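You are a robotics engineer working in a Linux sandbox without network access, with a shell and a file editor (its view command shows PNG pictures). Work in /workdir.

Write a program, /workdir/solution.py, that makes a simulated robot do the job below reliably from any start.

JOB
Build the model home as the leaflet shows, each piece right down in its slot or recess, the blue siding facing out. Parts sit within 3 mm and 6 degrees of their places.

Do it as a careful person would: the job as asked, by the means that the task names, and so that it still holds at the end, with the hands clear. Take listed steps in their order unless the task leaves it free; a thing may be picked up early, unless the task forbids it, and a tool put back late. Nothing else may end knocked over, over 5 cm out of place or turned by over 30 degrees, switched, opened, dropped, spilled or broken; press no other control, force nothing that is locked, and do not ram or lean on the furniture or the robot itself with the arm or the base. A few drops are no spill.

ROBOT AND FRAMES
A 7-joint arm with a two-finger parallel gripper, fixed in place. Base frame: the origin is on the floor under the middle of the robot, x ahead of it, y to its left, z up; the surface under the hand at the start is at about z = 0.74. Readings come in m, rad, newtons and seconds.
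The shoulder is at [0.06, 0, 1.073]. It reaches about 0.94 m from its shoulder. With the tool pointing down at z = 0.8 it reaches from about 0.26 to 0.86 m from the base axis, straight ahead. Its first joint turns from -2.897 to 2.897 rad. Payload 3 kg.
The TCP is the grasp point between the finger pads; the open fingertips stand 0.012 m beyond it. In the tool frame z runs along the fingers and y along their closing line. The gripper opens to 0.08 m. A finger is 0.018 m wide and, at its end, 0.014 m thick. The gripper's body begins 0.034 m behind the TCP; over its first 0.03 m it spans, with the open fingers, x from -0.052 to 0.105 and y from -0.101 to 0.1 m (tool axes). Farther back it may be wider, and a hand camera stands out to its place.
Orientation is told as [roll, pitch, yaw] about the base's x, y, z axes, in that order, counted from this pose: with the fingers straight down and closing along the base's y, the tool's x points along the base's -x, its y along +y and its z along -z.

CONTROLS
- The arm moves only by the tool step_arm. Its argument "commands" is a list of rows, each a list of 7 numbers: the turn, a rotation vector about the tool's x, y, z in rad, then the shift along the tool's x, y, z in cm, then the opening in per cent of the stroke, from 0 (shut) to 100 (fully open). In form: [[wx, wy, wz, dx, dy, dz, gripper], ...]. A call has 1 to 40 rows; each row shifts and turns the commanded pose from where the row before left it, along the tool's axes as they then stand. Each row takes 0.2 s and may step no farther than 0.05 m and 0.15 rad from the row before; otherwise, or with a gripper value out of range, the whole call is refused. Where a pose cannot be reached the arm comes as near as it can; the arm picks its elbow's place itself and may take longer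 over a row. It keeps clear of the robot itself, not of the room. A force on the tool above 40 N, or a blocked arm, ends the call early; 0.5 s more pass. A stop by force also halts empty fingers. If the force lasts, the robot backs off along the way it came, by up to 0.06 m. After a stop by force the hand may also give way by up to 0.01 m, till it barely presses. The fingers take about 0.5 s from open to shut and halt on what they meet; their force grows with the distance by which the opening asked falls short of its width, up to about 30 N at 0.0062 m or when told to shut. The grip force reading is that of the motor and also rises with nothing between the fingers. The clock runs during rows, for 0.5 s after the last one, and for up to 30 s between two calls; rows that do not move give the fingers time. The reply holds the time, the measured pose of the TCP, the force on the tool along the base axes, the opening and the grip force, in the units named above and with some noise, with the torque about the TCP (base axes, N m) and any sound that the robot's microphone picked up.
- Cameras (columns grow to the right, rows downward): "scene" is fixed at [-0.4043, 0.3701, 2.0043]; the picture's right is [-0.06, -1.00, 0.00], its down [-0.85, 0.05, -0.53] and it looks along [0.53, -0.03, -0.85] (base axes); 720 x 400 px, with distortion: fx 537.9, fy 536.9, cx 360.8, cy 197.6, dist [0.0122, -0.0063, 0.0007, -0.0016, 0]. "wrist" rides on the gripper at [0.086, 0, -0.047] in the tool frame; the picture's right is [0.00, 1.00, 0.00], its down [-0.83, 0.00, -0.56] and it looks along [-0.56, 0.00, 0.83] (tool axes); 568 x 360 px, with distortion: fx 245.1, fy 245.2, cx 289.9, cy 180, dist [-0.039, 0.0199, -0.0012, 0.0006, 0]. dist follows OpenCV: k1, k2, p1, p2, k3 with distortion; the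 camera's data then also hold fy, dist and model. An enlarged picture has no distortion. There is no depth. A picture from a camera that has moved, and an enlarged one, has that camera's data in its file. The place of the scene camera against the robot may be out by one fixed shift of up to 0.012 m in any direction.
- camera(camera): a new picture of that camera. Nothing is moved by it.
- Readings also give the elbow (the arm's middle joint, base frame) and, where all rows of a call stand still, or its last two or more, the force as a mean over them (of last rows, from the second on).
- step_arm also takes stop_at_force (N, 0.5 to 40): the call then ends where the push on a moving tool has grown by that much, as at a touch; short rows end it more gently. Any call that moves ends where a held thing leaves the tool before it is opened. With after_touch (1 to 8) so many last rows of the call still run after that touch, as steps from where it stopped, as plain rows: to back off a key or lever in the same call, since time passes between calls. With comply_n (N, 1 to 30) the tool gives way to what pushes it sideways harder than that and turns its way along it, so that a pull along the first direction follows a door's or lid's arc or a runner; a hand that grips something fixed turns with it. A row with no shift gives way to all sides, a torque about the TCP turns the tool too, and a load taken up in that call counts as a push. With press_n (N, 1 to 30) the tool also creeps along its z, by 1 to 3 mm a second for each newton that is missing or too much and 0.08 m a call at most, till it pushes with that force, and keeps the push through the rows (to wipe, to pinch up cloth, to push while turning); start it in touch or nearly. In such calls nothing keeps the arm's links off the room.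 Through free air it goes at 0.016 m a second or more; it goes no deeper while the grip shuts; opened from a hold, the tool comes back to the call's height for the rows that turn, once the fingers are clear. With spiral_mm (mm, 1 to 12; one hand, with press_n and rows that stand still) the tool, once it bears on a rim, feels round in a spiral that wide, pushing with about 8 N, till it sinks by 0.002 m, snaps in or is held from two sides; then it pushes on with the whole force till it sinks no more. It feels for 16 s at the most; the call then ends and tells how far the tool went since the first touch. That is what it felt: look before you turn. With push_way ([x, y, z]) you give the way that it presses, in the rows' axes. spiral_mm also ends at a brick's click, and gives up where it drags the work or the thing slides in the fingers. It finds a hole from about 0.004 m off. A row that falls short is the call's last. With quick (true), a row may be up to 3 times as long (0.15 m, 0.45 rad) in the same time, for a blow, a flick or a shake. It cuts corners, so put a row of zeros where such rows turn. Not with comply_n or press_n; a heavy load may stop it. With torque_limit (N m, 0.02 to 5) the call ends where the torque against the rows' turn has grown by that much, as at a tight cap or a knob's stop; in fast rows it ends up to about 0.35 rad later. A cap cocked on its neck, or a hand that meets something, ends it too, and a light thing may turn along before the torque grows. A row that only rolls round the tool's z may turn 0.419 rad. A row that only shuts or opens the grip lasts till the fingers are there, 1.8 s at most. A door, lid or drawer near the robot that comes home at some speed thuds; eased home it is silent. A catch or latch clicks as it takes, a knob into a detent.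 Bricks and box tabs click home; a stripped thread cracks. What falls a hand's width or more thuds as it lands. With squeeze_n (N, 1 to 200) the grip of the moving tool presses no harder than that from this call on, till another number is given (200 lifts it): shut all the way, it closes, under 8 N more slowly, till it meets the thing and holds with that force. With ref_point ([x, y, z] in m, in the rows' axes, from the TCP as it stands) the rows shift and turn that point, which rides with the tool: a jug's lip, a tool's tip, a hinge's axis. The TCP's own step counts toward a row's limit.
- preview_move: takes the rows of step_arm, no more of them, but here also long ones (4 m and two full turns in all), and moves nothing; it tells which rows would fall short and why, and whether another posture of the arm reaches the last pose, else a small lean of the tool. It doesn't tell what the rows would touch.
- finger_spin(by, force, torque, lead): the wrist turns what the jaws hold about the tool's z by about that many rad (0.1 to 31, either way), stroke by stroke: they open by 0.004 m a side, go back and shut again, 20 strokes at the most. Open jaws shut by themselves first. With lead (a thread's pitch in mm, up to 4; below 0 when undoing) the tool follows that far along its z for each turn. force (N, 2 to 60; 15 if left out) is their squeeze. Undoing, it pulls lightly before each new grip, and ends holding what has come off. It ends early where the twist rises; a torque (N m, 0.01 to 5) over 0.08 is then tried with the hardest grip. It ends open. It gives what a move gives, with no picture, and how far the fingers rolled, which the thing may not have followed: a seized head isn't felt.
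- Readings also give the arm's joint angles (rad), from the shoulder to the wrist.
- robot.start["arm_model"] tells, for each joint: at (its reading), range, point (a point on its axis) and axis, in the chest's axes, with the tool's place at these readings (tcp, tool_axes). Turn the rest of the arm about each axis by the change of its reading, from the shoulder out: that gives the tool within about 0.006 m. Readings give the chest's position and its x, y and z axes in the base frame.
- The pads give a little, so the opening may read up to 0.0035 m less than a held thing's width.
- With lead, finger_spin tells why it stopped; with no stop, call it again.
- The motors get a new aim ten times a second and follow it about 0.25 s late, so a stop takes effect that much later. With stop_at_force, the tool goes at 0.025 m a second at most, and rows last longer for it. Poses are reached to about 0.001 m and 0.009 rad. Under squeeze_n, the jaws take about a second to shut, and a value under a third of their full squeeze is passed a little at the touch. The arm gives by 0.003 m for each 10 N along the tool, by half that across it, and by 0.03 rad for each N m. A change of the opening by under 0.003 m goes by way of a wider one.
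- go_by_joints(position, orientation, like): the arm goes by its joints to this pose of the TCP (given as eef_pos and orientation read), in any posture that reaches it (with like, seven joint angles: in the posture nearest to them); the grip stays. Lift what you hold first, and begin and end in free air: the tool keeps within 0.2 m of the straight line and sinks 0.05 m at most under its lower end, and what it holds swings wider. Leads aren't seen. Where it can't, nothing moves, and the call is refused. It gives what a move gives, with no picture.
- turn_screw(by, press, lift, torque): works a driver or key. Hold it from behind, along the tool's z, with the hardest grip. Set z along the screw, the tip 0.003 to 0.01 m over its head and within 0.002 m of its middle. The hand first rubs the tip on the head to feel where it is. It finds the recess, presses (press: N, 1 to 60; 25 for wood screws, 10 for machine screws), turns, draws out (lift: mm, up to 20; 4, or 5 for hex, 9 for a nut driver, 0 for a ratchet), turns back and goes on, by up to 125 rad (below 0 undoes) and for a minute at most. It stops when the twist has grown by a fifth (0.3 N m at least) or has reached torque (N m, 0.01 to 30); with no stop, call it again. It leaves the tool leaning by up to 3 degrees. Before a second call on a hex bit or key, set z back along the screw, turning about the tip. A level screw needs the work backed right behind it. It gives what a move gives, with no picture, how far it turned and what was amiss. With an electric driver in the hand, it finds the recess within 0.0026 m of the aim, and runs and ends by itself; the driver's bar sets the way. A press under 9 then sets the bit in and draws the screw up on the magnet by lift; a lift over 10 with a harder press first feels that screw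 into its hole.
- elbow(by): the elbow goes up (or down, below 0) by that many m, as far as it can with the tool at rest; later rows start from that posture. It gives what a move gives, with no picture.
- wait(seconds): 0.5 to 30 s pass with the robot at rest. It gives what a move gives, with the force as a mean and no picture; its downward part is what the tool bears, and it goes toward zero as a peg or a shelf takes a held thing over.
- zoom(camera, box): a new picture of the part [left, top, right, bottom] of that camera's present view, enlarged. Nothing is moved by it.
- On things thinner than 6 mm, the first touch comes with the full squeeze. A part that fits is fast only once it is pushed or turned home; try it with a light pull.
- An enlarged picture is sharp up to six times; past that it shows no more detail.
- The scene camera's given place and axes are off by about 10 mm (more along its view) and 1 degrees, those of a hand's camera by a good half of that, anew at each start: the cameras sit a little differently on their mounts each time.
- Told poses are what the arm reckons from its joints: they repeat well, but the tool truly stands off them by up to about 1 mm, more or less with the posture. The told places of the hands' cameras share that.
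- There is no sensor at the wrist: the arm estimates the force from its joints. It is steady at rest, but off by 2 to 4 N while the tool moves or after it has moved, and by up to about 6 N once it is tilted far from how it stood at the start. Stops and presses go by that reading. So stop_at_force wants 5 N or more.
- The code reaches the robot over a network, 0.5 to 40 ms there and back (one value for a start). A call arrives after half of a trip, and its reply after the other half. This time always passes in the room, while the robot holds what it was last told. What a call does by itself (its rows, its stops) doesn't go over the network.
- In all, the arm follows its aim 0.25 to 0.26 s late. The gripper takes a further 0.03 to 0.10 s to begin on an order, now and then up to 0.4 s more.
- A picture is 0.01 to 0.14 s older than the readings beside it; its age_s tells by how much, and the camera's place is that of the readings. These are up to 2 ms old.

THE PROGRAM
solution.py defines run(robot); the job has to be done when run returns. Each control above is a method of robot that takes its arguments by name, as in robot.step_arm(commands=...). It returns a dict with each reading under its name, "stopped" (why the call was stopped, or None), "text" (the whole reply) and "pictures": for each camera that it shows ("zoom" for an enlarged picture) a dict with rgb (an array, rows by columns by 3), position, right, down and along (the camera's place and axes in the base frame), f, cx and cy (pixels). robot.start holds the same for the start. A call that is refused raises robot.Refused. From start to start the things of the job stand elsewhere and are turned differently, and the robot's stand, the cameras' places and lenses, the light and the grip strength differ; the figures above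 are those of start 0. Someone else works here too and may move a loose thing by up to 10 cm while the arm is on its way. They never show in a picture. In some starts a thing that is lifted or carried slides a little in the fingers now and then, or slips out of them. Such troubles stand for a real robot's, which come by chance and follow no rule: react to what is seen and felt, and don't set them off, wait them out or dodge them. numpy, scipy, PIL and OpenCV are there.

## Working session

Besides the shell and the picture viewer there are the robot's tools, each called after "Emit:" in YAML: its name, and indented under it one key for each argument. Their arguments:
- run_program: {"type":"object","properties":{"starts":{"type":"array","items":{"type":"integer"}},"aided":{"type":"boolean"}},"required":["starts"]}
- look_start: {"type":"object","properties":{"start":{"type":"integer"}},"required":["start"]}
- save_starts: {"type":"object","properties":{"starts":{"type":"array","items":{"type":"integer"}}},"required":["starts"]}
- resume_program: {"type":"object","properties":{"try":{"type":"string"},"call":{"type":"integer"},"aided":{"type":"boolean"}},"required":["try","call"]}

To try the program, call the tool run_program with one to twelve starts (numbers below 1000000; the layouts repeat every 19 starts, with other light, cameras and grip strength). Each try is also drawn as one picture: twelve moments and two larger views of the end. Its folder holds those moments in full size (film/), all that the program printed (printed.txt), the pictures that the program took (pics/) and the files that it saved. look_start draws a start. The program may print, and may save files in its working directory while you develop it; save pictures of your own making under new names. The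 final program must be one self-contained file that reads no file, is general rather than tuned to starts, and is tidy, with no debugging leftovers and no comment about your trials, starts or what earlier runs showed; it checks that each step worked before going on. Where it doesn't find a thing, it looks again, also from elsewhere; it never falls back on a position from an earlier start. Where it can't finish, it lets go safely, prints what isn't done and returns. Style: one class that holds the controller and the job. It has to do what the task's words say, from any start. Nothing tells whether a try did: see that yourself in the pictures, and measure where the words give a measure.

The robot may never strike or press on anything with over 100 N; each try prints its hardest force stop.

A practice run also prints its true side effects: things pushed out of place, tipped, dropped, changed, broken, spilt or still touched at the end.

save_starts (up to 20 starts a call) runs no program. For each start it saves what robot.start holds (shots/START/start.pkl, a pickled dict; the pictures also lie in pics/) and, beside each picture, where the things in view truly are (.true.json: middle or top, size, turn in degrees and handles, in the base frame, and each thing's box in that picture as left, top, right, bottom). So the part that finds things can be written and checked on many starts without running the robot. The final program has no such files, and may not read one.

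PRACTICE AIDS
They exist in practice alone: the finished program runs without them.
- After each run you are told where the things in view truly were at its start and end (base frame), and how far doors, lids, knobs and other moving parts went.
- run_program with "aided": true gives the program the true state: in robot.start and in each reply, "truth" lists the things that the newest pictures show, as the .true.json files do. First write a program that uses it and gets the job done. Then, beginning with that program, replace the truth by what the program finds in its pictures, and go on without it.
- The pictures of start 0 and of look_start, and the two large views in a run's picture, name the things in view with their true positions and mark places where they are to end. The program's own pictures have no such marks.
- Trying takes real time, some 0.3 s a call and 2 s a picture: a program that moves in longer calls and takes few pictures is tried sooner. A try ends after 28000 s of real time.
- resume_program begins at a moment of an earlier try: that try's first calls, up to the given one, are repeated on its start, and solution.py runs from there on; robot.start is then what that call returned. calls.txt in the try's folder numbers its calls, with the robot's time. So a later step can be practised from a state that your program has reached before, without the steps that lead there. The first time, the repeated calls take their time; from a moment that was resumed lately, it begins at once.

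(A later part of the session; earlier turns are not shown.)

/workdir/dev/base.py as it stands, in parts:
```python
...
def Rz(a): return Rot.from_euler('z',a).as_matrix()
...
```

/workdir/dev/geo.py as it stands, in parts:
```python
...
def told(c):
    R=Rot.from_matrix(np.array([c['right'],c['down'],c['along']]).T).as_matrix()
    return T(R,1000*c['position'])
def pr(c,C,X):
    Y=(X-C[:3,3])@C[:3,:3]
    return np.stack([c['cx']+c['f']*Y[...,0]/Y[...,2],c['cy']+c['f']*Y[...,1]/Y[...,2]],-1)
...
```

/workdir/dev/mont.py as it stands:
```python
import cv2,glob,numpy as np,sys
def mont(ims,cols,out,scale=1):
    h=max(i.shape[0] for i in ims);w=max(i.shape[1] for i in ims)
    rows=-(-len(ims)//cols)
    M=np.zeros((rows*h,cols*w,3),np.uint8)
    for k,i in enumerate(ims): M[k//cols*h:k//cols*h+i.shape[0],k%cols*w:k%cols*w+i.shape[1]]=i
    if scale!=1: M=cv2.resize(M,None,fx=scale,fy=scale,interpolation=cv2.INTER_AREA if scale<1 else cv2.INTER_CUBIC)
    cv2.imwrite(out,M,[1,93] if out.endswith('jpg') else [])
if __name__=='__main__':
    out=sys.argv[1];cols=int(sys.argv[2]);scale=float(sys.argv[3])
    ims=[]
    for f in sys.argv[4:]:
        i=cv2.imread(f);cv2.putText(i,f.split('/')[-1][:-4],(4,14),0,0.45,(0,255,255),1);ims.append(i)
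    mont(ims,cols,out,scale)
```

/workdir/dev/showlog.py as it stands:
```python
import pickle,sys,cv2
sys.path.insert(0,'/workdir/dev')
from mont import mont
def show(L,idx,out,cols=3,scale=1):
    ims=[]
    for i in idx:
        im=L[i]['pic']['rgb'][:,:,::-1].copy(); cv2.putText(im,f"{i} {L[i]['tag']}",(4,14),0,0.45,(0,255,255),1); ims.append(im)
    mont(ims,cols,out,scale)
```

View /workdir/start0/pics/000_scene.png

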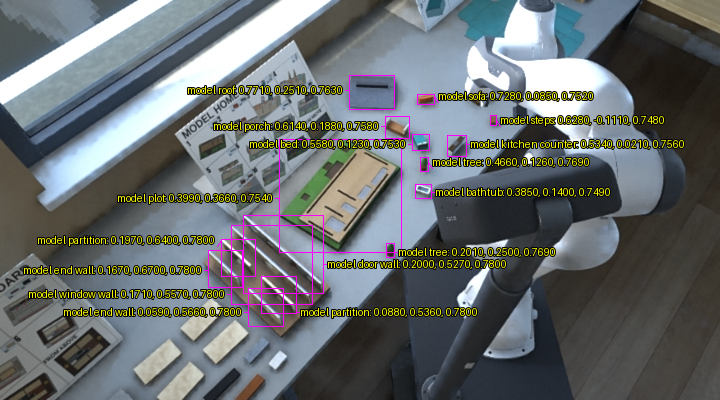

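```bash
cd /workdir; export OMP_NUM_THREADS=1; cat > /tmp/t.py <<'E'
import pickle,numpy as np
L=pickle.load(open('runs/009_start19/log.pkl','rb'))
for t in L[0]['truth']: print({k:v for k,v in t.items() if k not in('box','boxes')})
print(L[0]['arm'])
print([l['tag'] for l in L])
print({k:v for k,v in L[1]['pic'].items() if k!='rgb'})
print({k:v for k,v in L[1]['r'].items() if k not in('truth',)})
s=pickle.load(open('shots/0/start.pkl','rb'))
print(s.keys())
for k,c in s['pictures'].items(): print(k,{a:b for a,b in c.items() if a!='rgb'},c['rgb'].shape)
E
python3 /tmp/t.py; python3 -c "import scipy,cv2,numpy;print(scipy.__version__,cv2.__version__,numpy.__version__)"; python3 --version
```

```text
{'name': 'model plot', 'centre': [0.399, 0.366, 0.754], 'size': [0.32, 0.194, 0.028], 'yaw': 143.0, 'tilt': 0, 'foot_top_z': [0.74, 0.768]}
{'name': 'model door wall', 'centre': [0.2, 0.527, 0.78], 'size': [0.28, 0.006, 0.066], 'yaw': 44.0, 'tilt': 0, 'foot_top_z': [0.746, 0.813]}
{'name': 'model window wall', 'centre': [0.171, 0.557, 0.78], 'size': [0.28, 0.006, 0.066], 'yaw': 44.0, 'tilt': 0, 'foot_top_z': [0.746, 0.813]}
{'name': 'model end wall', 'centre': [0.059, 0.566, 0.78], 'size': [0.107, 0.006, 0.066], 'yaw': 44.0, 'tilt': 0, 'foot_top_z': [0.746, 0.813]}
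{'name': 'model end wall', 'centre': [0.167, 0.67, 0.78], 'size': [0.107, 0.006, 0.066], 'yaw': 44.0, 'tilt': 0, 'foot_top_z': [0.746, 0.813]}
{'name': 'model partition', 'centre': [0.088, 0.536, 0.78], 'size': [0.107, 0.006, 0.066], 'yaw': 44.0, 'tilt': 0, 'foot_top_z': [0.746, 0.813]}
{'name': 'model partition', 'centre': [0.197, 0.64, 0.78], 'size': [0.107, 0.006, 0.066], 'yaw': 44.0, 'tilt': 0, 'foot_top_z': [0.746, 0.813]}
{'name': 'model kitchen counter', 'centre': [0.534, 0.021, 0.756], 'size': [0.066, 0.017, 0.032], 'yaw': 136.0, 'tilt': 0, 'foot_top_z': [0.74, 0.772]}
{'name': 'model sofa', 'centre': [0.728, 0.085, 0.752], 'size': [0.046, 0.02, 0.024], 'yaw': 101.0, 'tilt': 0, 'foot_top_z': [0.74, 0.764]}
{'name': 'model bathtub', 'centre': [0.385, 0.14, 0.749], 'size': [0.02, 0.038, 0.019], 'yaw': -25.0, 'tilt': 0, 'foot_top_z': [0.74, 0.759]}
{'name': 'model bed', 'centre': [0.558, 0.123, 0.753], 'size': [0.032, 0.046, 0.026], 'yaw': 102.0, 'tilt': 0, 'foot_top_z': [0.74, 0.766]}
{'name': 'model porch', 'centre': [0.614, 0.188, 0.758], 'size': [0.064, 0.028, 0.036], 'yaw': 54.0, 'tilt': 0, 'foot_top_z': [0.74, 0.776]}
{'name': 'model steps', 'centre': [0.628, -0.111, 0.748], 'size': [0.028, 0.016, 0.016], 'yaw': 169.0, 'tilt': 0, 'foot_top_z': [0.74, 0.756]}
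{'name': 'model tree', 'centre': [0.466, 0.126, 0.769], 'size': [0.021, 0.021, 0.058], 'yaw': 95.0, 'tilt': 0, 'foot_top_z': [0.74, 0.798]}
{'name': 'model roof', 'centre': [0.771, 0.251, 0.763], 'size': [0.138, 0.136, 0.045], 'yaw': -97.0, 'tilt': 0, 'foot_top_z': [0.74, 0.785]}
{'name': 'model leaflet', 'centre': [0.543, 0.576, 0.873], 'size': [0.42, 0.193, 0.265], 'yaw': -43.0, 'tilt': 0, 'foot_top_z': [0.74, 1.005]}
{'at': [0.39479, -0.21014, 0.01012, 2.51188, 0.00262, 0.83968, 0.40335], 'range': [[-2.86234, 2.86234], [-1.72788, 1.72788], [-2.86234, 2.86234], [0.10472, 3.03687], [-2.86234, 2.86234], [-0.57596, 3.12414], [-3.64774, 2.07694]], 'point': [[0.06, 0.0, 0.0], [0.06, 0.0, 0.0], [-0.0009, -0.0254, 0.309], [0.0733, 0.0064, 0.3263], [0.3869, 0.1403, 0.1313], [0.3869, 0.1403, 0.1313], [0.4679, 0.1748, 0.0244]], 'axis': [[0.0, 0.0, 1.0], [-0.3847, 0.923, 0.0], [-0.1926, -0.0803, 0.978], [-0.3938, 0.9192, -0.0021], [0.685, 0.2919, -0.6675], [-0.3922, 0.9199, -0.0001], [0.0003, 0.0, -1.0]], 'slides': [False, False, False, False, False, False, False], 'tcp': [0.4679, 0.1748, -0.0756], 'tool_axes': [[-1.0, 0.0003, -0.0003], [0.0003, 1.0, 0.0], [0.0003, 0.0, -1.0]]}
['start', 'survey', 'survey', 'survey', 'survey', 'survey', 'survey', 'survey', 'survey', 'survey', 'survey', 'plot', 'plot', 'plot', 'plot', 'rack', 'rack', 'model leaflet', 'model bathtub', 'model roof', 'model porch', 'model tree', 'model bed', 'model sofa', 'model kitchen counter', 'model steps']
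{'position': array([ 0.333 , -0.2287,  1.2632]), 'right': array([0.643 , 0.7658, 0.0035]), 'down': array([ 0.7059, -0.5944,  0.3851]), 'along': array([ 0.297 , -0.2452, -0.9228]), 'f': 478.7, 'cx': 296.1, 'cy': 357.1, 'age_s': 0.046}
{'stopped': None, 'text': 'time: 2.5\neef_pos: [0.3895, -0.2767, 1.2001]\norientation: [0.004, 0.203, -0.698]\nforce: [1.3, 0.0, 0.7]\ntorque: [-0.03, 0.14, 0.05]\nwidth: 0.0801\nfinger_force: 0.0\njoint angles: [-0.733, -0.276, 0.028, 2.004, 0.01, 1.616, -0.009]\nelbow: [0.057, 0.006, 1.4]\nchest position: [0.0, -0.0, 1.073]\nchest axes: [[1.0, -0.0001, 0.0], [0.0001, 1.0, 0.0], [0.0, 0.0, 1.0]]', 'time': 2.5, 'eef_pos': [0.3895, -0.2767, 1.2001], 'orientation': [0.004, 0.203, -0.698], 'force': [1.3, 0.0, 0.7], 'torque': [-0.03, 0.14, 0.05], 'width': 0.0801, 'finger_force': 0.0, 'joint angles': [-0.733, -0.276, 0.028, 2.004, 0.01, 1.616, -0.009], 'elbow': [0.057, 0.006, 1.4], 'chest position': [0.0, -0.0, 1.073], 'chest axes': [[1.0, -0.0001, 0.0], [0.0001, 1.0, 0.0], [0.0, 0.0, 1.0]]}
dict_keys(['stopped', 'text', 'time', 'eef_pos', 'orientation', 'force', 'torque', 'width', 'finger_force', 'joint angles', 'elbow', 'chest position', 'chest axes', 'pictures', 'arm_model'])
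scene {'position': array([-0.4043,  0.3701,  2.0043]), 'right': array([-0.0587, -0.9983,  0.    ]), 'down': array([-0.8479,  0.0499, -0.5277]), 'along': array([ 0.5268, -0.031 , -0.8494]), 'f': 537.9, 'cx': 360.8, 'cy': 197.6, 'fy': 536.9, 'dist': array([ 0.0122, -0.0063,  0.0007, -0.0016,  0.    ]), 'model': 'radial', 'age_s': 0.014} (400, 720, 3)
wrist {'position': array([ 0.3534, -0.0354,  1.0956]), 'right': array([ 0.0026,  1.    , -0.0018]), 'down': array([ 0.8269, -0.0012,  0.5623]), 'along': array([ 0.5623, -0.0029, -0.8269]), 'f': 245.1, 'cx': 289.9, 'cy': 180.0, 'fy': 245.2, 'dist': array([-0.039 ,  0.0199, -0.0012,  0.0006,  0.    ]), 'model': 'radial', 'age_s': 0.015} (360, 568, 3)
1.16.1 4.12.0 2.3.5
Python 3.13.15
```

```bash
cd /workdir; export OMP_NUM_THREADS=1; cat > /tmp/t.py <<'E'
import sys;sys.path.insert(0,'dev')
import pickle,numpy as np
from showlog import show
L=pickle.load(open('runs/009_start19/log.pkl','rb'))
show(L,range(11,26),'dev/a.jpg',4,0.8)
E
python3 /tmp/t.py
```

```text
(no output)
```

View /workdir/dev/a.jpg

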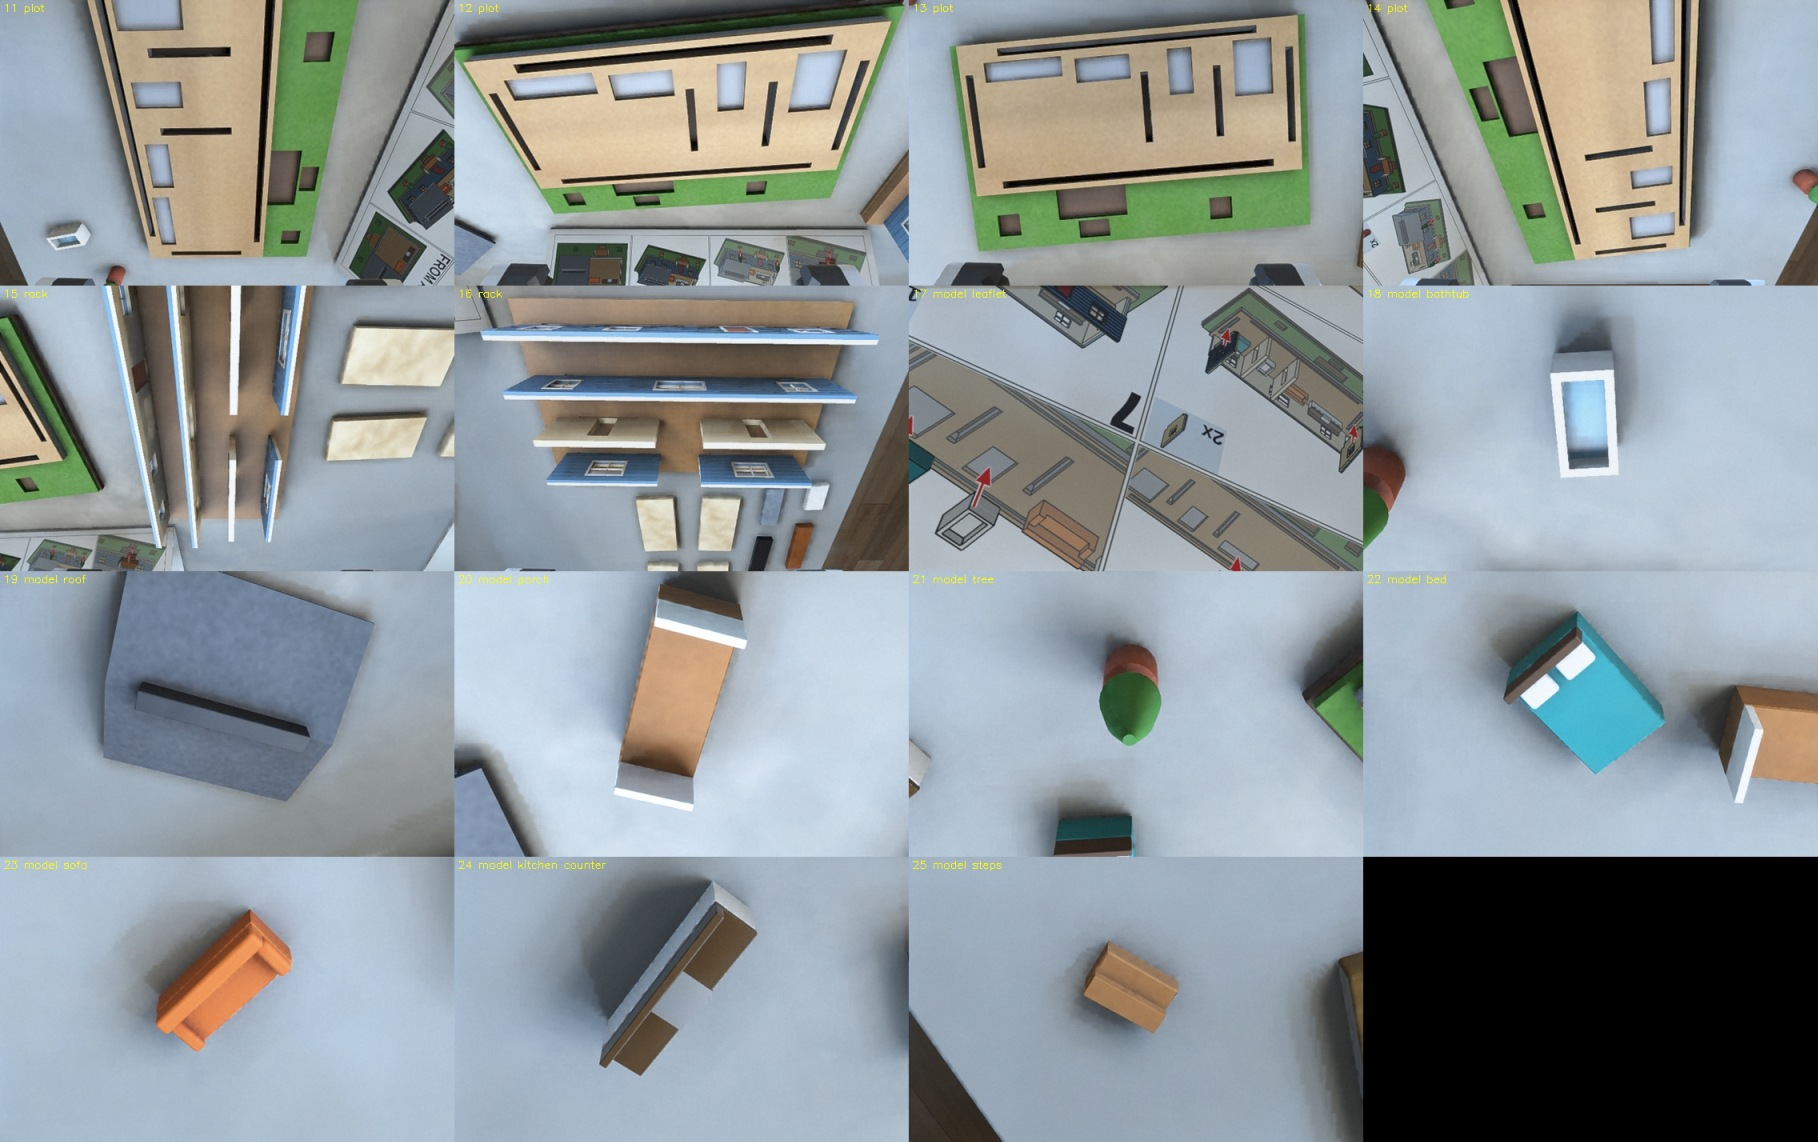

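```bash
cd /workdir; export OMP_NUM_THREADS=1; cat > dev/truth.py <<'E'
import pickle,json,glob,numpy as np
def shot_truth(s):
    out=[]
    for f in glob.glob(f'/workdir/shots/{s}/pics/*.true.json')+glob.glob(f'/workdir/shots/{s}/*.true.json'):
        j=json.load(open(f)); j=j if isinstance(j,list) else j.get('things',j)
        for t in j:
            if not any(t['name']==o['name'] and np.allclose(t.get('centre',[0]),o.get('centre',[0]),atol=.004) for o in out): out.append(t)
    return out
def log_truth(L):
    out=[]
    for l in L:
        for t in l.get('truth') or []:
            if not any(t['name']==o['name'] and np.allclose(t.get('centre',[0]),o.get('centre',[0]),atol=.004) for o in out): out.append(t)
    return out
E
cat > /tmp/t.py <<'E'
import sys;sys.path.insert(0,'dev')
from truth import *
def row(s,T):
    g=lambda n:[t for t in T if t['name']=='model '+n]
    pol=lambda t:(np.hypot(t['centre'][0]-.06,t['centre'][1]),np.degrees(np.arctan2(t['centre'][1],t['centre'][0]-.06)))
    o='%2d '%s
    for n in('plot','leaflet','door wall','roof'):
        for t in g(n)[:1]:
            r,h=pol(t);o+='%s r%.2f h%4.0f y%4.0f | '%(n[:4],r,h,(t['yaw']-h+180)%360-180)
    P=[(pol(t)[0],t['name'][6:]) for t in T if t['name'].startswith('model') and t['name'][6:] not in('leaflet','plot','roof')]
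    H=[pol(t)[1] for t in T if t['name'].startswith('model')]
    print(o,'n',len(P),'min %.2f %s'%min(P),'max %.2f %s'%max(P),'h %.0f..%.0f'%(min(H),max(H)))
for s in range(19): row(s,shot_truth(s))
for f in sorted(glob.glob('runs/009*/log.pkl')):
    row(int(f.split('start')[1].split('/')[0]),log_truth(pickle.load(open(f,'rb'))))
names={}
for s in range(19):
    for t in shot_truth(s): names.setdefault(t['name'],set()).add(tuple(t.get('size',[])))
for k,v in names.items(): print(k,list(v)[:4])
E
python3 /tmp/t.py
```

```text
 0 plot r0.50 h  47 y  96 | door r0.55 h  75 y -31 | roof r0.75 h  19 y-116 |  n 14 min 0.29 tree max 0.68 end wall h -11..90
 1 plot r0.59 h  54 y -97 | door r0.70 h  75 y -27 | roof r0.81 h  21 y   6 |  n 14 min 0.48 kitchen counter max 0.83 end wall h 14..87
 2 plot r0.60 h  46 y -91 | door r0.63 h  70 y -19 | roof r0.82 h  17 y  64 |  n 14 min 0.46 sofa max 0.75 end wall h -5..83
 3 plot r0.52 h  41 y -85 | door r0.57 h  65 y -27 | roof r0.72 h  15 y-104 |  n 13 min 0.35 bathtub max 0.71 tree h -15..80
 4 plot r0.54 h  52 y  93 | door r0.54 h  77 y -37 | roof r0.65 h  19 y -61 |  n 14 min 0.36 tree max 0.68 end wall h -5..92
 5 plot r0.63 h  56 y 163 | door r0.67 h  76 y -44 | roof r0.79 h  25 y -49 |  n 14 min 0.48 sofa max 0.83 porch h 16..87
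 6 plot r0.61 h  51 y -96 | door r0.66 h  71 y -22 | roof r0.86 h  17 y 177 |  n 14 min 0.45 tree max 0.78 end wall h 3..83
 7 plot r0.64 h  44 y -85 | door r0.68 h  68 y -16 | roof r0.87 h  18 y -24 |  n 14 min 0.47 tree max 0.84 porch h 9..80
 8 plot r0.44 h  52 y  81 | door r0.57 h  74 y -23 | roof r0.67 h  22 y  38 |  n 14 min 0.31 bathtub max 0.69 end wall h -9..89
 9 plot r0.59 h  45 y -90 | door r0.65 h  65 y -20 | roof r0.75 h  17 y-135 |  n 14 min 0.46 sofa max 0.83 porch h 9..78
10 plot r0.57 h  46 y -93 | door r0.58 h  71 y -35 | roof r0.74 h  19 y 117 |  n 14 min 0.40 porch max 0.73 tree h 4..85
11 plot r0.55 h  41 y -85 | door r0.63 h  63 y -17 | roof r0.73 h  18 y 142 |  n 14 min 0.40 kitchen counter max 0.74 tree h -6..76
12 plot r0.49 h  39 y -81 | door r0.57 h  64 y  -9 | roof r0.79 h  16 y -45 |  n 14 min 0.35 bathtub max 0.68 porch h -7..79
13 plot r0.54 h  51 y  -6 | door r0.58 h  71 y -27 | roof r0.79 h  16 y-124 |  n 14 min 0.47 sofa max 0.72 tree h -4..85
14 plot r0.54 h  40 y  93 | door r0.60 h  62 y -26 | roof r0.88 h  15 y-148 |  n 14 min 0.40 bathtub max 0.77 kitchen counter h -6..76
15 plot r0.57 h  -4 y -89 | door r0.58 h  19 y -29 | roof r0.84 h -27 y-174 |  n 14 min 0.45 sofa max 0.73 tree h -43..33
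16 plot r0.54 h  57 y 171 | door r0.61 h  79 y -31 | roof r0.76 h  20 y  29 |  n 14 min 0.35 steps max 0.74 end wall h 8..93
17 plot r0.47 h  52 y -94 | door r0.51 h  81 y -46 | roof r0.75 h  28 y  44 |  n 14 min 0.31 tree max 0.65 end wall h 2..95
18 plot r0.62 h  -6 y -84 | door r0.61 h  13 y -14 | roof r0.88 h -28 y  26 |  n 14 min 0.47 sofa max 0.79 tree h -44..27
19 plot r0.50 h  47 y  96 | leaf r0.75 h  50 y -93 | door r0.55 h  75 y -31 | roof r0.75 h  19 y-116 |  n 14 min 0.29 tree max 0.68 end wall h -11..90
20 plot r0.59 h  54 y -97 | door r0.70 h  75 y -27 | roof r0.81 h  21 y   6 |  n 14 min 0.48 kitchen counter max 0.83 end wall h 14..87
22 plot r0.52 h  41 y -85 | leaf r0.85 h  46 y -99 | door r0.57 h  65 y -27 | roof r0.72 h  15 y-104 |  n 14 min 0.35 bathtub max 0.71 tree h -15..80
24 plot r0.63 h  56 y 163 | door r0.67 h  76 y -44 | roof r0.79 h  25 y -49 |  n 14 min 0.48 sofa max 0.83 porch h 16..87
25 plot r0.61 h  51 y -96 | door r0.66 h  71 y -22 | roof r0.86 h  17 y 177 |  n 14 min 0.45 tree max 0.78 end wall h 3..83
27 plot r0.44 h  52 y  81 | door r0.57 h  74 y -23 | roof r0.67 h  22 y  38 |  n 14 min 0.31 bathtub max 0.69 end wall h -9..89
28 plot r0.59 h  45 y -90 | door r0.65 h  65 y -20 | roof r0.75 h  17 y-135 |  n 14 min 0.46 sofa max 0.83 porch h 9..78
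32 plot r0.54 h  51 y  -6 | door r0.58 h  71 y -27 | roof r0.79 h  16 y-124 |  n 14 min 0.47 sofa max 0.72 tree h -4..85
33 plot r0.54 h  40 y  93 | door r0.60 h  62 y -26 | roof r0.88 h  15 y-148 |  n 14 min 0.40 bathtub max 0.77 kitchen counter h -6..76
34 plot r0.57 h  -4 y -89 | door r0.58 h  19 y -29 | roof r0.84 h -27 y-174 |  n 14 min 0.45 sofa max 0.73 tree h -43..33
35 plot r0.54 h  57 y 171 | door r0.61 h  79 y -31 | roof r0.76 h  20 y  29 |  n 14 min 0.35 steps max 0.74 end wall h 8..93
37 plot r0.62 h  -6 y -84 | door r0.61 h  13 y -14 | roof r0.88 h -28 y  26 |  n 14 min 0.47 sofa max 0.79 tree h -44..27
model plot [(0.32, 0.194, 0.028)]
model door wall [(0.28, 0.006, 0.066)]
model window wall [(0.28, 0.006, 0.066)]
model end wall [(0.107, 0.006, 0.066)]
model partition [(0.107, 0.006, 0.066)]
model kitchen counter [(0.066, 0.017, 0.032)]
model sofa [(0.046, 0.02, 0.024)]
model bathtub [(0.02, 0.038, 0.019)]
model bed [(0.032, 0.046, 0.026)]
model porch [(0.064, 0.028, 0.036)]
model steps [(0.028, 0.016, 0.016)]
model tree [(0.021, 0.021, 0.058)]
model roof [(0.138, 0.136, 0.045)]
wall holder [(0.17, 0.29, 0.017)]
```

```bash
cd /workdir; export OMP_NUM_THREADS=1; cat > /tmp/t.py <<'E'
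import sys;sys.path.insert(0,'dev')
from geo import *
from truth import *
import time
ims=[]
for s in (19,22,20,24,34,35):
    L=pickle.load(open(f'runs/009_start{s}/log.pkl','rb'))
    V=[l['pic'] for l in L if l['tag'] in('survey',)]
    t0=time.time()
    sift=cv2.SIFT_create(2500)
    F=[]
    for c in V:
        k,d=sift.detectAndCompute(cv2.cvtColor(c['rgb'],cv2.COLOR_RGB2GRAY),None)
        uv=np.array([p.pt for p in k]).reshape(-1,2);C=told(c)
        D=np.c_[(uv-[c['cx'],c['cy']])/c['f'],np.ones(len(uv))]@C[:3,:3].T
        F.append((d,C[:3,3],D/np.linalg.norm(D,axis=1)[:,None]))
    P=[]
    for i in range(len(V)):
        for j in range(i):
            b=np.linalg.norm(F[i][1]-F[j][1])
            if not 50<b<260 or F[i][0] is None or F[j][0] is None or len(F[j][0])<2: continue
            m=[(a.queryIdx,a.trainIdx) for a,b in cv2.BFMatcher().knnMatch(F[i][0],F[j][0],k=2) if a.distance<.8*b.distance]
            if not m: continue
            m=np.array(m);a=F[i][2][m[:,0]];b=F[j][2][m[:,1]];w=F[j][1]-F[i][1];n=np.cross(a,b);nn=(n*n).sum(1)
            ta=(np.cross(w,b)*n).sum(1)/nn;tb=(np.cross(w,a)*n).sum(1)/nn
            ok=(abs(n@w)/np.sqrt(nn)<5)&(ta>100)&(tb>100)
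            P.append((F[i][1]+a*ta[:,None])[ok])
    P=np.concatenate(P);print(s,len(P),time.time()-t0)
    im=np.zeros((600,600,3),np.uint8)
    for p in P:
        h=p[2]-740
        if h>-30: cv2.circle(im,(int(350-p[1]/3),int(500-p[0]/3)),1,[int(x) for x in cv2.applyColorMap(np.uint8([[np.clip(h,0,255)]]),cv2.COLORMAP_JET)[0,0]],-1)
    for t in log_truth(L):
        if t['name'] in('model leaflet','model plot','model roof'):
            q=np.array([[1,1],[1,-1],[-1,-1],[-1,1]])*np.array(t['size'][:2])*500@Rz(np.radians(t['yaw']))[:2,:2].T+1000*np.array(t['centre'][:2])
            cv2.polylines(im,[np.int32(np.c_[350-q[:,1]/3,500-q[:,0]/3])],True,(255,255,255))
            if 'leaf' in t['name']:
                Q=(P-[*(1000*np.array(t['centre'][:2])),740])@Rz(np.radians(t['yaw']));Q=Q[(abs(Q[:,0])<215)&(abs(Q[:,1])<110)&(Q[:,2]>15)]
                f=least_squares(lambda v:v[0]+v[1]*Q[:,2]+v[2]*Q[:,0]-Q[:,1],[0,0,0],loss='cauchy',f_scale=3);print(len(Q),f.x,np.median(abs(f.fun)),Q.min(0),Q.max(0))
    ims.append(im)
mont(ims,3,'dev/a.png')
E
python3 /tmp/t.py
```

```text
19 205 0.4664757251739502
63 [-115.503    0.57     0.003] 0.7773657176891504 [-198.037 -101.407   22.304] [188.231 -37.235 195.857]
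22 160 0.5145998001098633
15 [-109.282    0.567   -0.   ] 1.411885546212929 [ 41.406 -95.035  27.612] [174.869 -55.946  86.434]
20 27 0.3514995574951172
24 163 0.31739234924316406
34 118 0.3897676467895508
35 18 0.37216877937316895
```

View /workdir/dev/a.png

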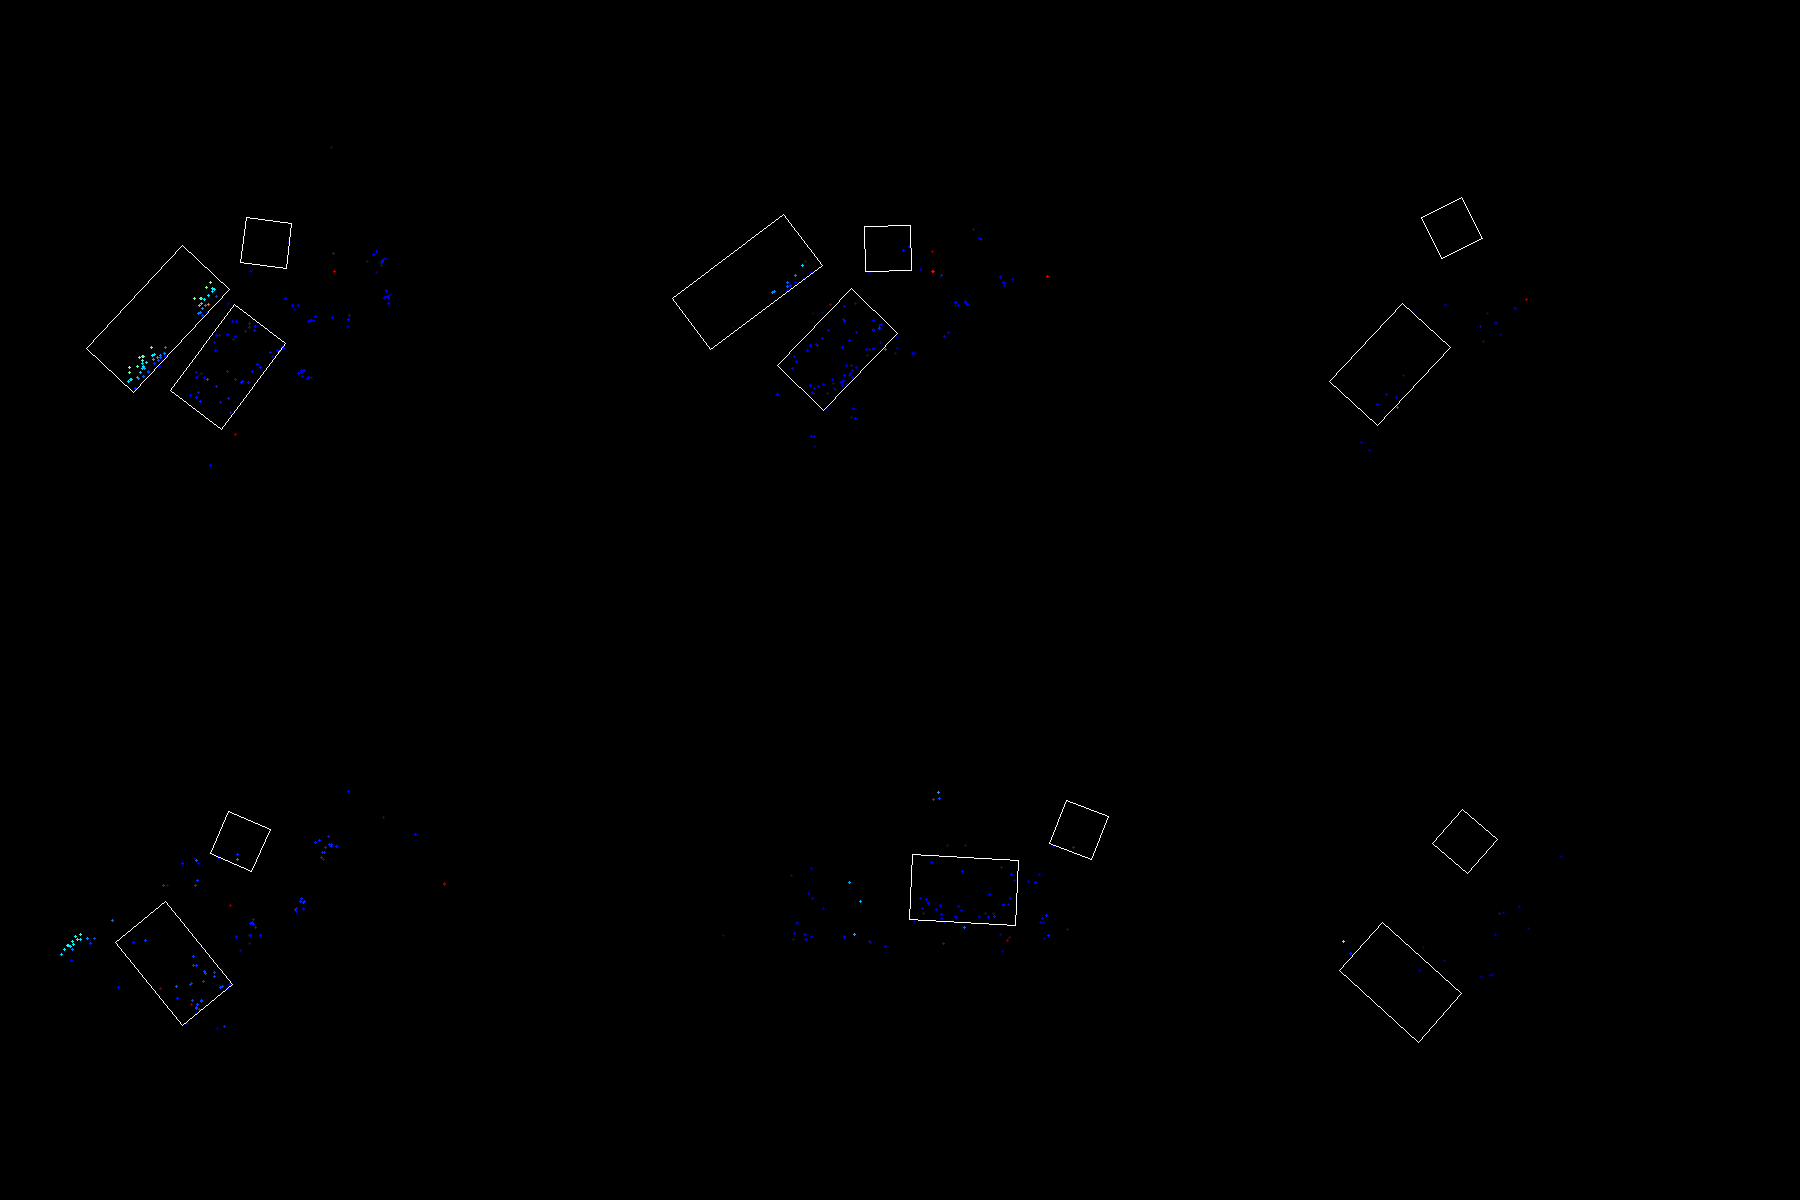

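```bash
cd /workdir; export OMP_NUM_THREADS=1; cat > /tmp/t.py <<'E'
import sys;sys.path.insert(0,'dev')
from geo import *
from truth import *
ims=[]
for f in sorted(glob.glob('runs/009*/log.pkl')):
    L=pickle.load(open(f,'rb'));T=log_truth(L)
    P=np.array([t for t in T if t['name']=='model plot'][0]['centre'])*1000;yaw=np.radians([t for t in T if t['name']=='model plot'][0]['yaw'])
    X=P+Rz(yaw)@[-60,10,14];o=[]
    for l in L[1:]:
        if 'pic' not in l: continue
        c=l['pic'];uv=pr(c,told(c),X)
        if (X-told(c)[:3,3])@c['along']>0 and 10<uv[0]<555 and 10<uv[1]<345: o.append(l['tag'][:2]+str(np.median(c['rgb'][int(uv[1])-5:int(uv[1])+5,int(uv[0])-5:int(uv[0])+5].reshape(-1,3),0).astype(int)))
    print(f[9:16],*o)
    V=[l['pic'] for l in L if l['tag']=='survey']
    ims+=[V[i]['rgb'][:,:,::-1] for i in((3,5) if P[1]>100 else (1,3))]
mont(ims,4,'dev/a.jpg',0.8)
# rack arrangement
for s in range(19):
    T=shot_truth(s);d=[t for t in T if t['name']=='model door wall'][0];R=Rz(np.radians(d['yaw']))
    print(s,[(t['name'][6:9],*np.round((np.array(t['centre'])-d['centre'])@R*1000)[:2].astype(int).tolist(),int(t['yaw']-d['yaw'])) for t in T if ('wall' in t['name'] or 'parti' in t['name']) and t is not d]) if s%3==0 or s>15 else 0
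E
python3 /tmp/t.py
```

```text
start19 su[224 200 163] su[206 183 148] su[222 197 159] pl[196 172 138] pl[227 204 167] pl[189 169 139] pl[217 193 156]
start20 su[212 186 153] su[235 206 172] pl[209 182 149] pl[219 193 158] pl[215 187 153] pl[228 198 161]
start22 su[222 210 175] su[225 211 177] su[219 206 172] su[226 216 183] pl[214 199 165] pl[239 225 190] pl[205 191 159] pl[215 201 166]
start24 su[207 181 145] su[237 207 167] pl[212 183 145] pl[212 186 150] pl[210 181 145] pl[221 191 151] ra[209 180 142]
start25 su[255 222 182] su[213 184 153] pl[242 209 170] pl[227 198 162] pl[229 198 161] pl[236 203 164]
start27 su[209 184 150] su[214 188 152] su[210 186 151] pl[196 171 138] pl[192 171 141] pl[189 169 138] pl[198 174 139]
start28 su[254 231 200] su[234 213 185] su[225 203 176] pl[232 207 176] pl[243 221 192] pl[213 190 162] pl[217 194 164]
start32 su[223 218 185] su[216 212 180] pl[200 193 164] pl[219 214 185] pl[188 186 161] pl[206 199 168]
start33 su[245 222 185] su[255 231 190] su[250 226 187] su[237 212 174] pl[220 195 158] pl[236 212 176] pl[211 188 155] pl[226 201 164]
start34 su[222 193 155] su[226 196 157] pl[198 170 135] pl[216 189 153] pl[214 185 148] pl[208 179 142] ra[211 182 144]
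start35 su[237 212 173] su[245 225 188] su[239 215 176] pl[242 214 173] pl[255 239 199] pl[229 204 166] pl[215 186 149]
start37 su[205 185 155] su[220 198 166] pl[214 192 159] pl[208 188 158] pl[196 177 148] pl[211 189 156] ra[205 184 153]
0 [('win', 0, 42, 0), ('end', -74, 126, 0), ('end', 76, 126, 0), ('par', -74, 84, 0), ('par', 76, 83, 0)]
3 [('win', 0, 42, 0), ('end', -75, 127, 0), ('end', 76, 126, 0), ('par', 75, 83, 0), ('old', 0, 63, -90)]
6 [('win', 0, 43, 0), ('end', -74, 126, 0), ('end', 76, 126, 0), ('par', -75, 85, 0), ('par', 76, 83, 0)]
9 [('win', -1, 42, 0), ('end', -76, 125, 0), ('end', 75, 126, 0), ('par', -75, 83, 0), ('par', 74, 84, 0)]
12 [('win', 0, 42, 0), ('end', -76, 125, 0), ('end', 75, 127, 0), ('par', -76, 84, 0), ('par', 75, 84, 0)]
15 [('win', 0, 42, 0), ('end', -76, 126, 0), ('end', 74, 126, 0), ('par', -76, 83, 0), ('par', 75, 84, 0)]
16 [('win', 1, 42, 0), ('end', -74, 127, 0), ('end', 76, 126, 0), ('par', -74, 85, 0), ('par', 75, 84, 0)]
17 [('win', 0, 42, 0), ('end', -76, 125, 0), ('end', 75, 126, 0), ('par', -75, 83, 0), ('par', 74, 83, 0)]
18 [('win', 0, 42, 0), ('end', -74, 127, 0), ('end', 76, 126, 0), ('par', -74, 85, 0), ('par', 76, 84, 0)]
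```

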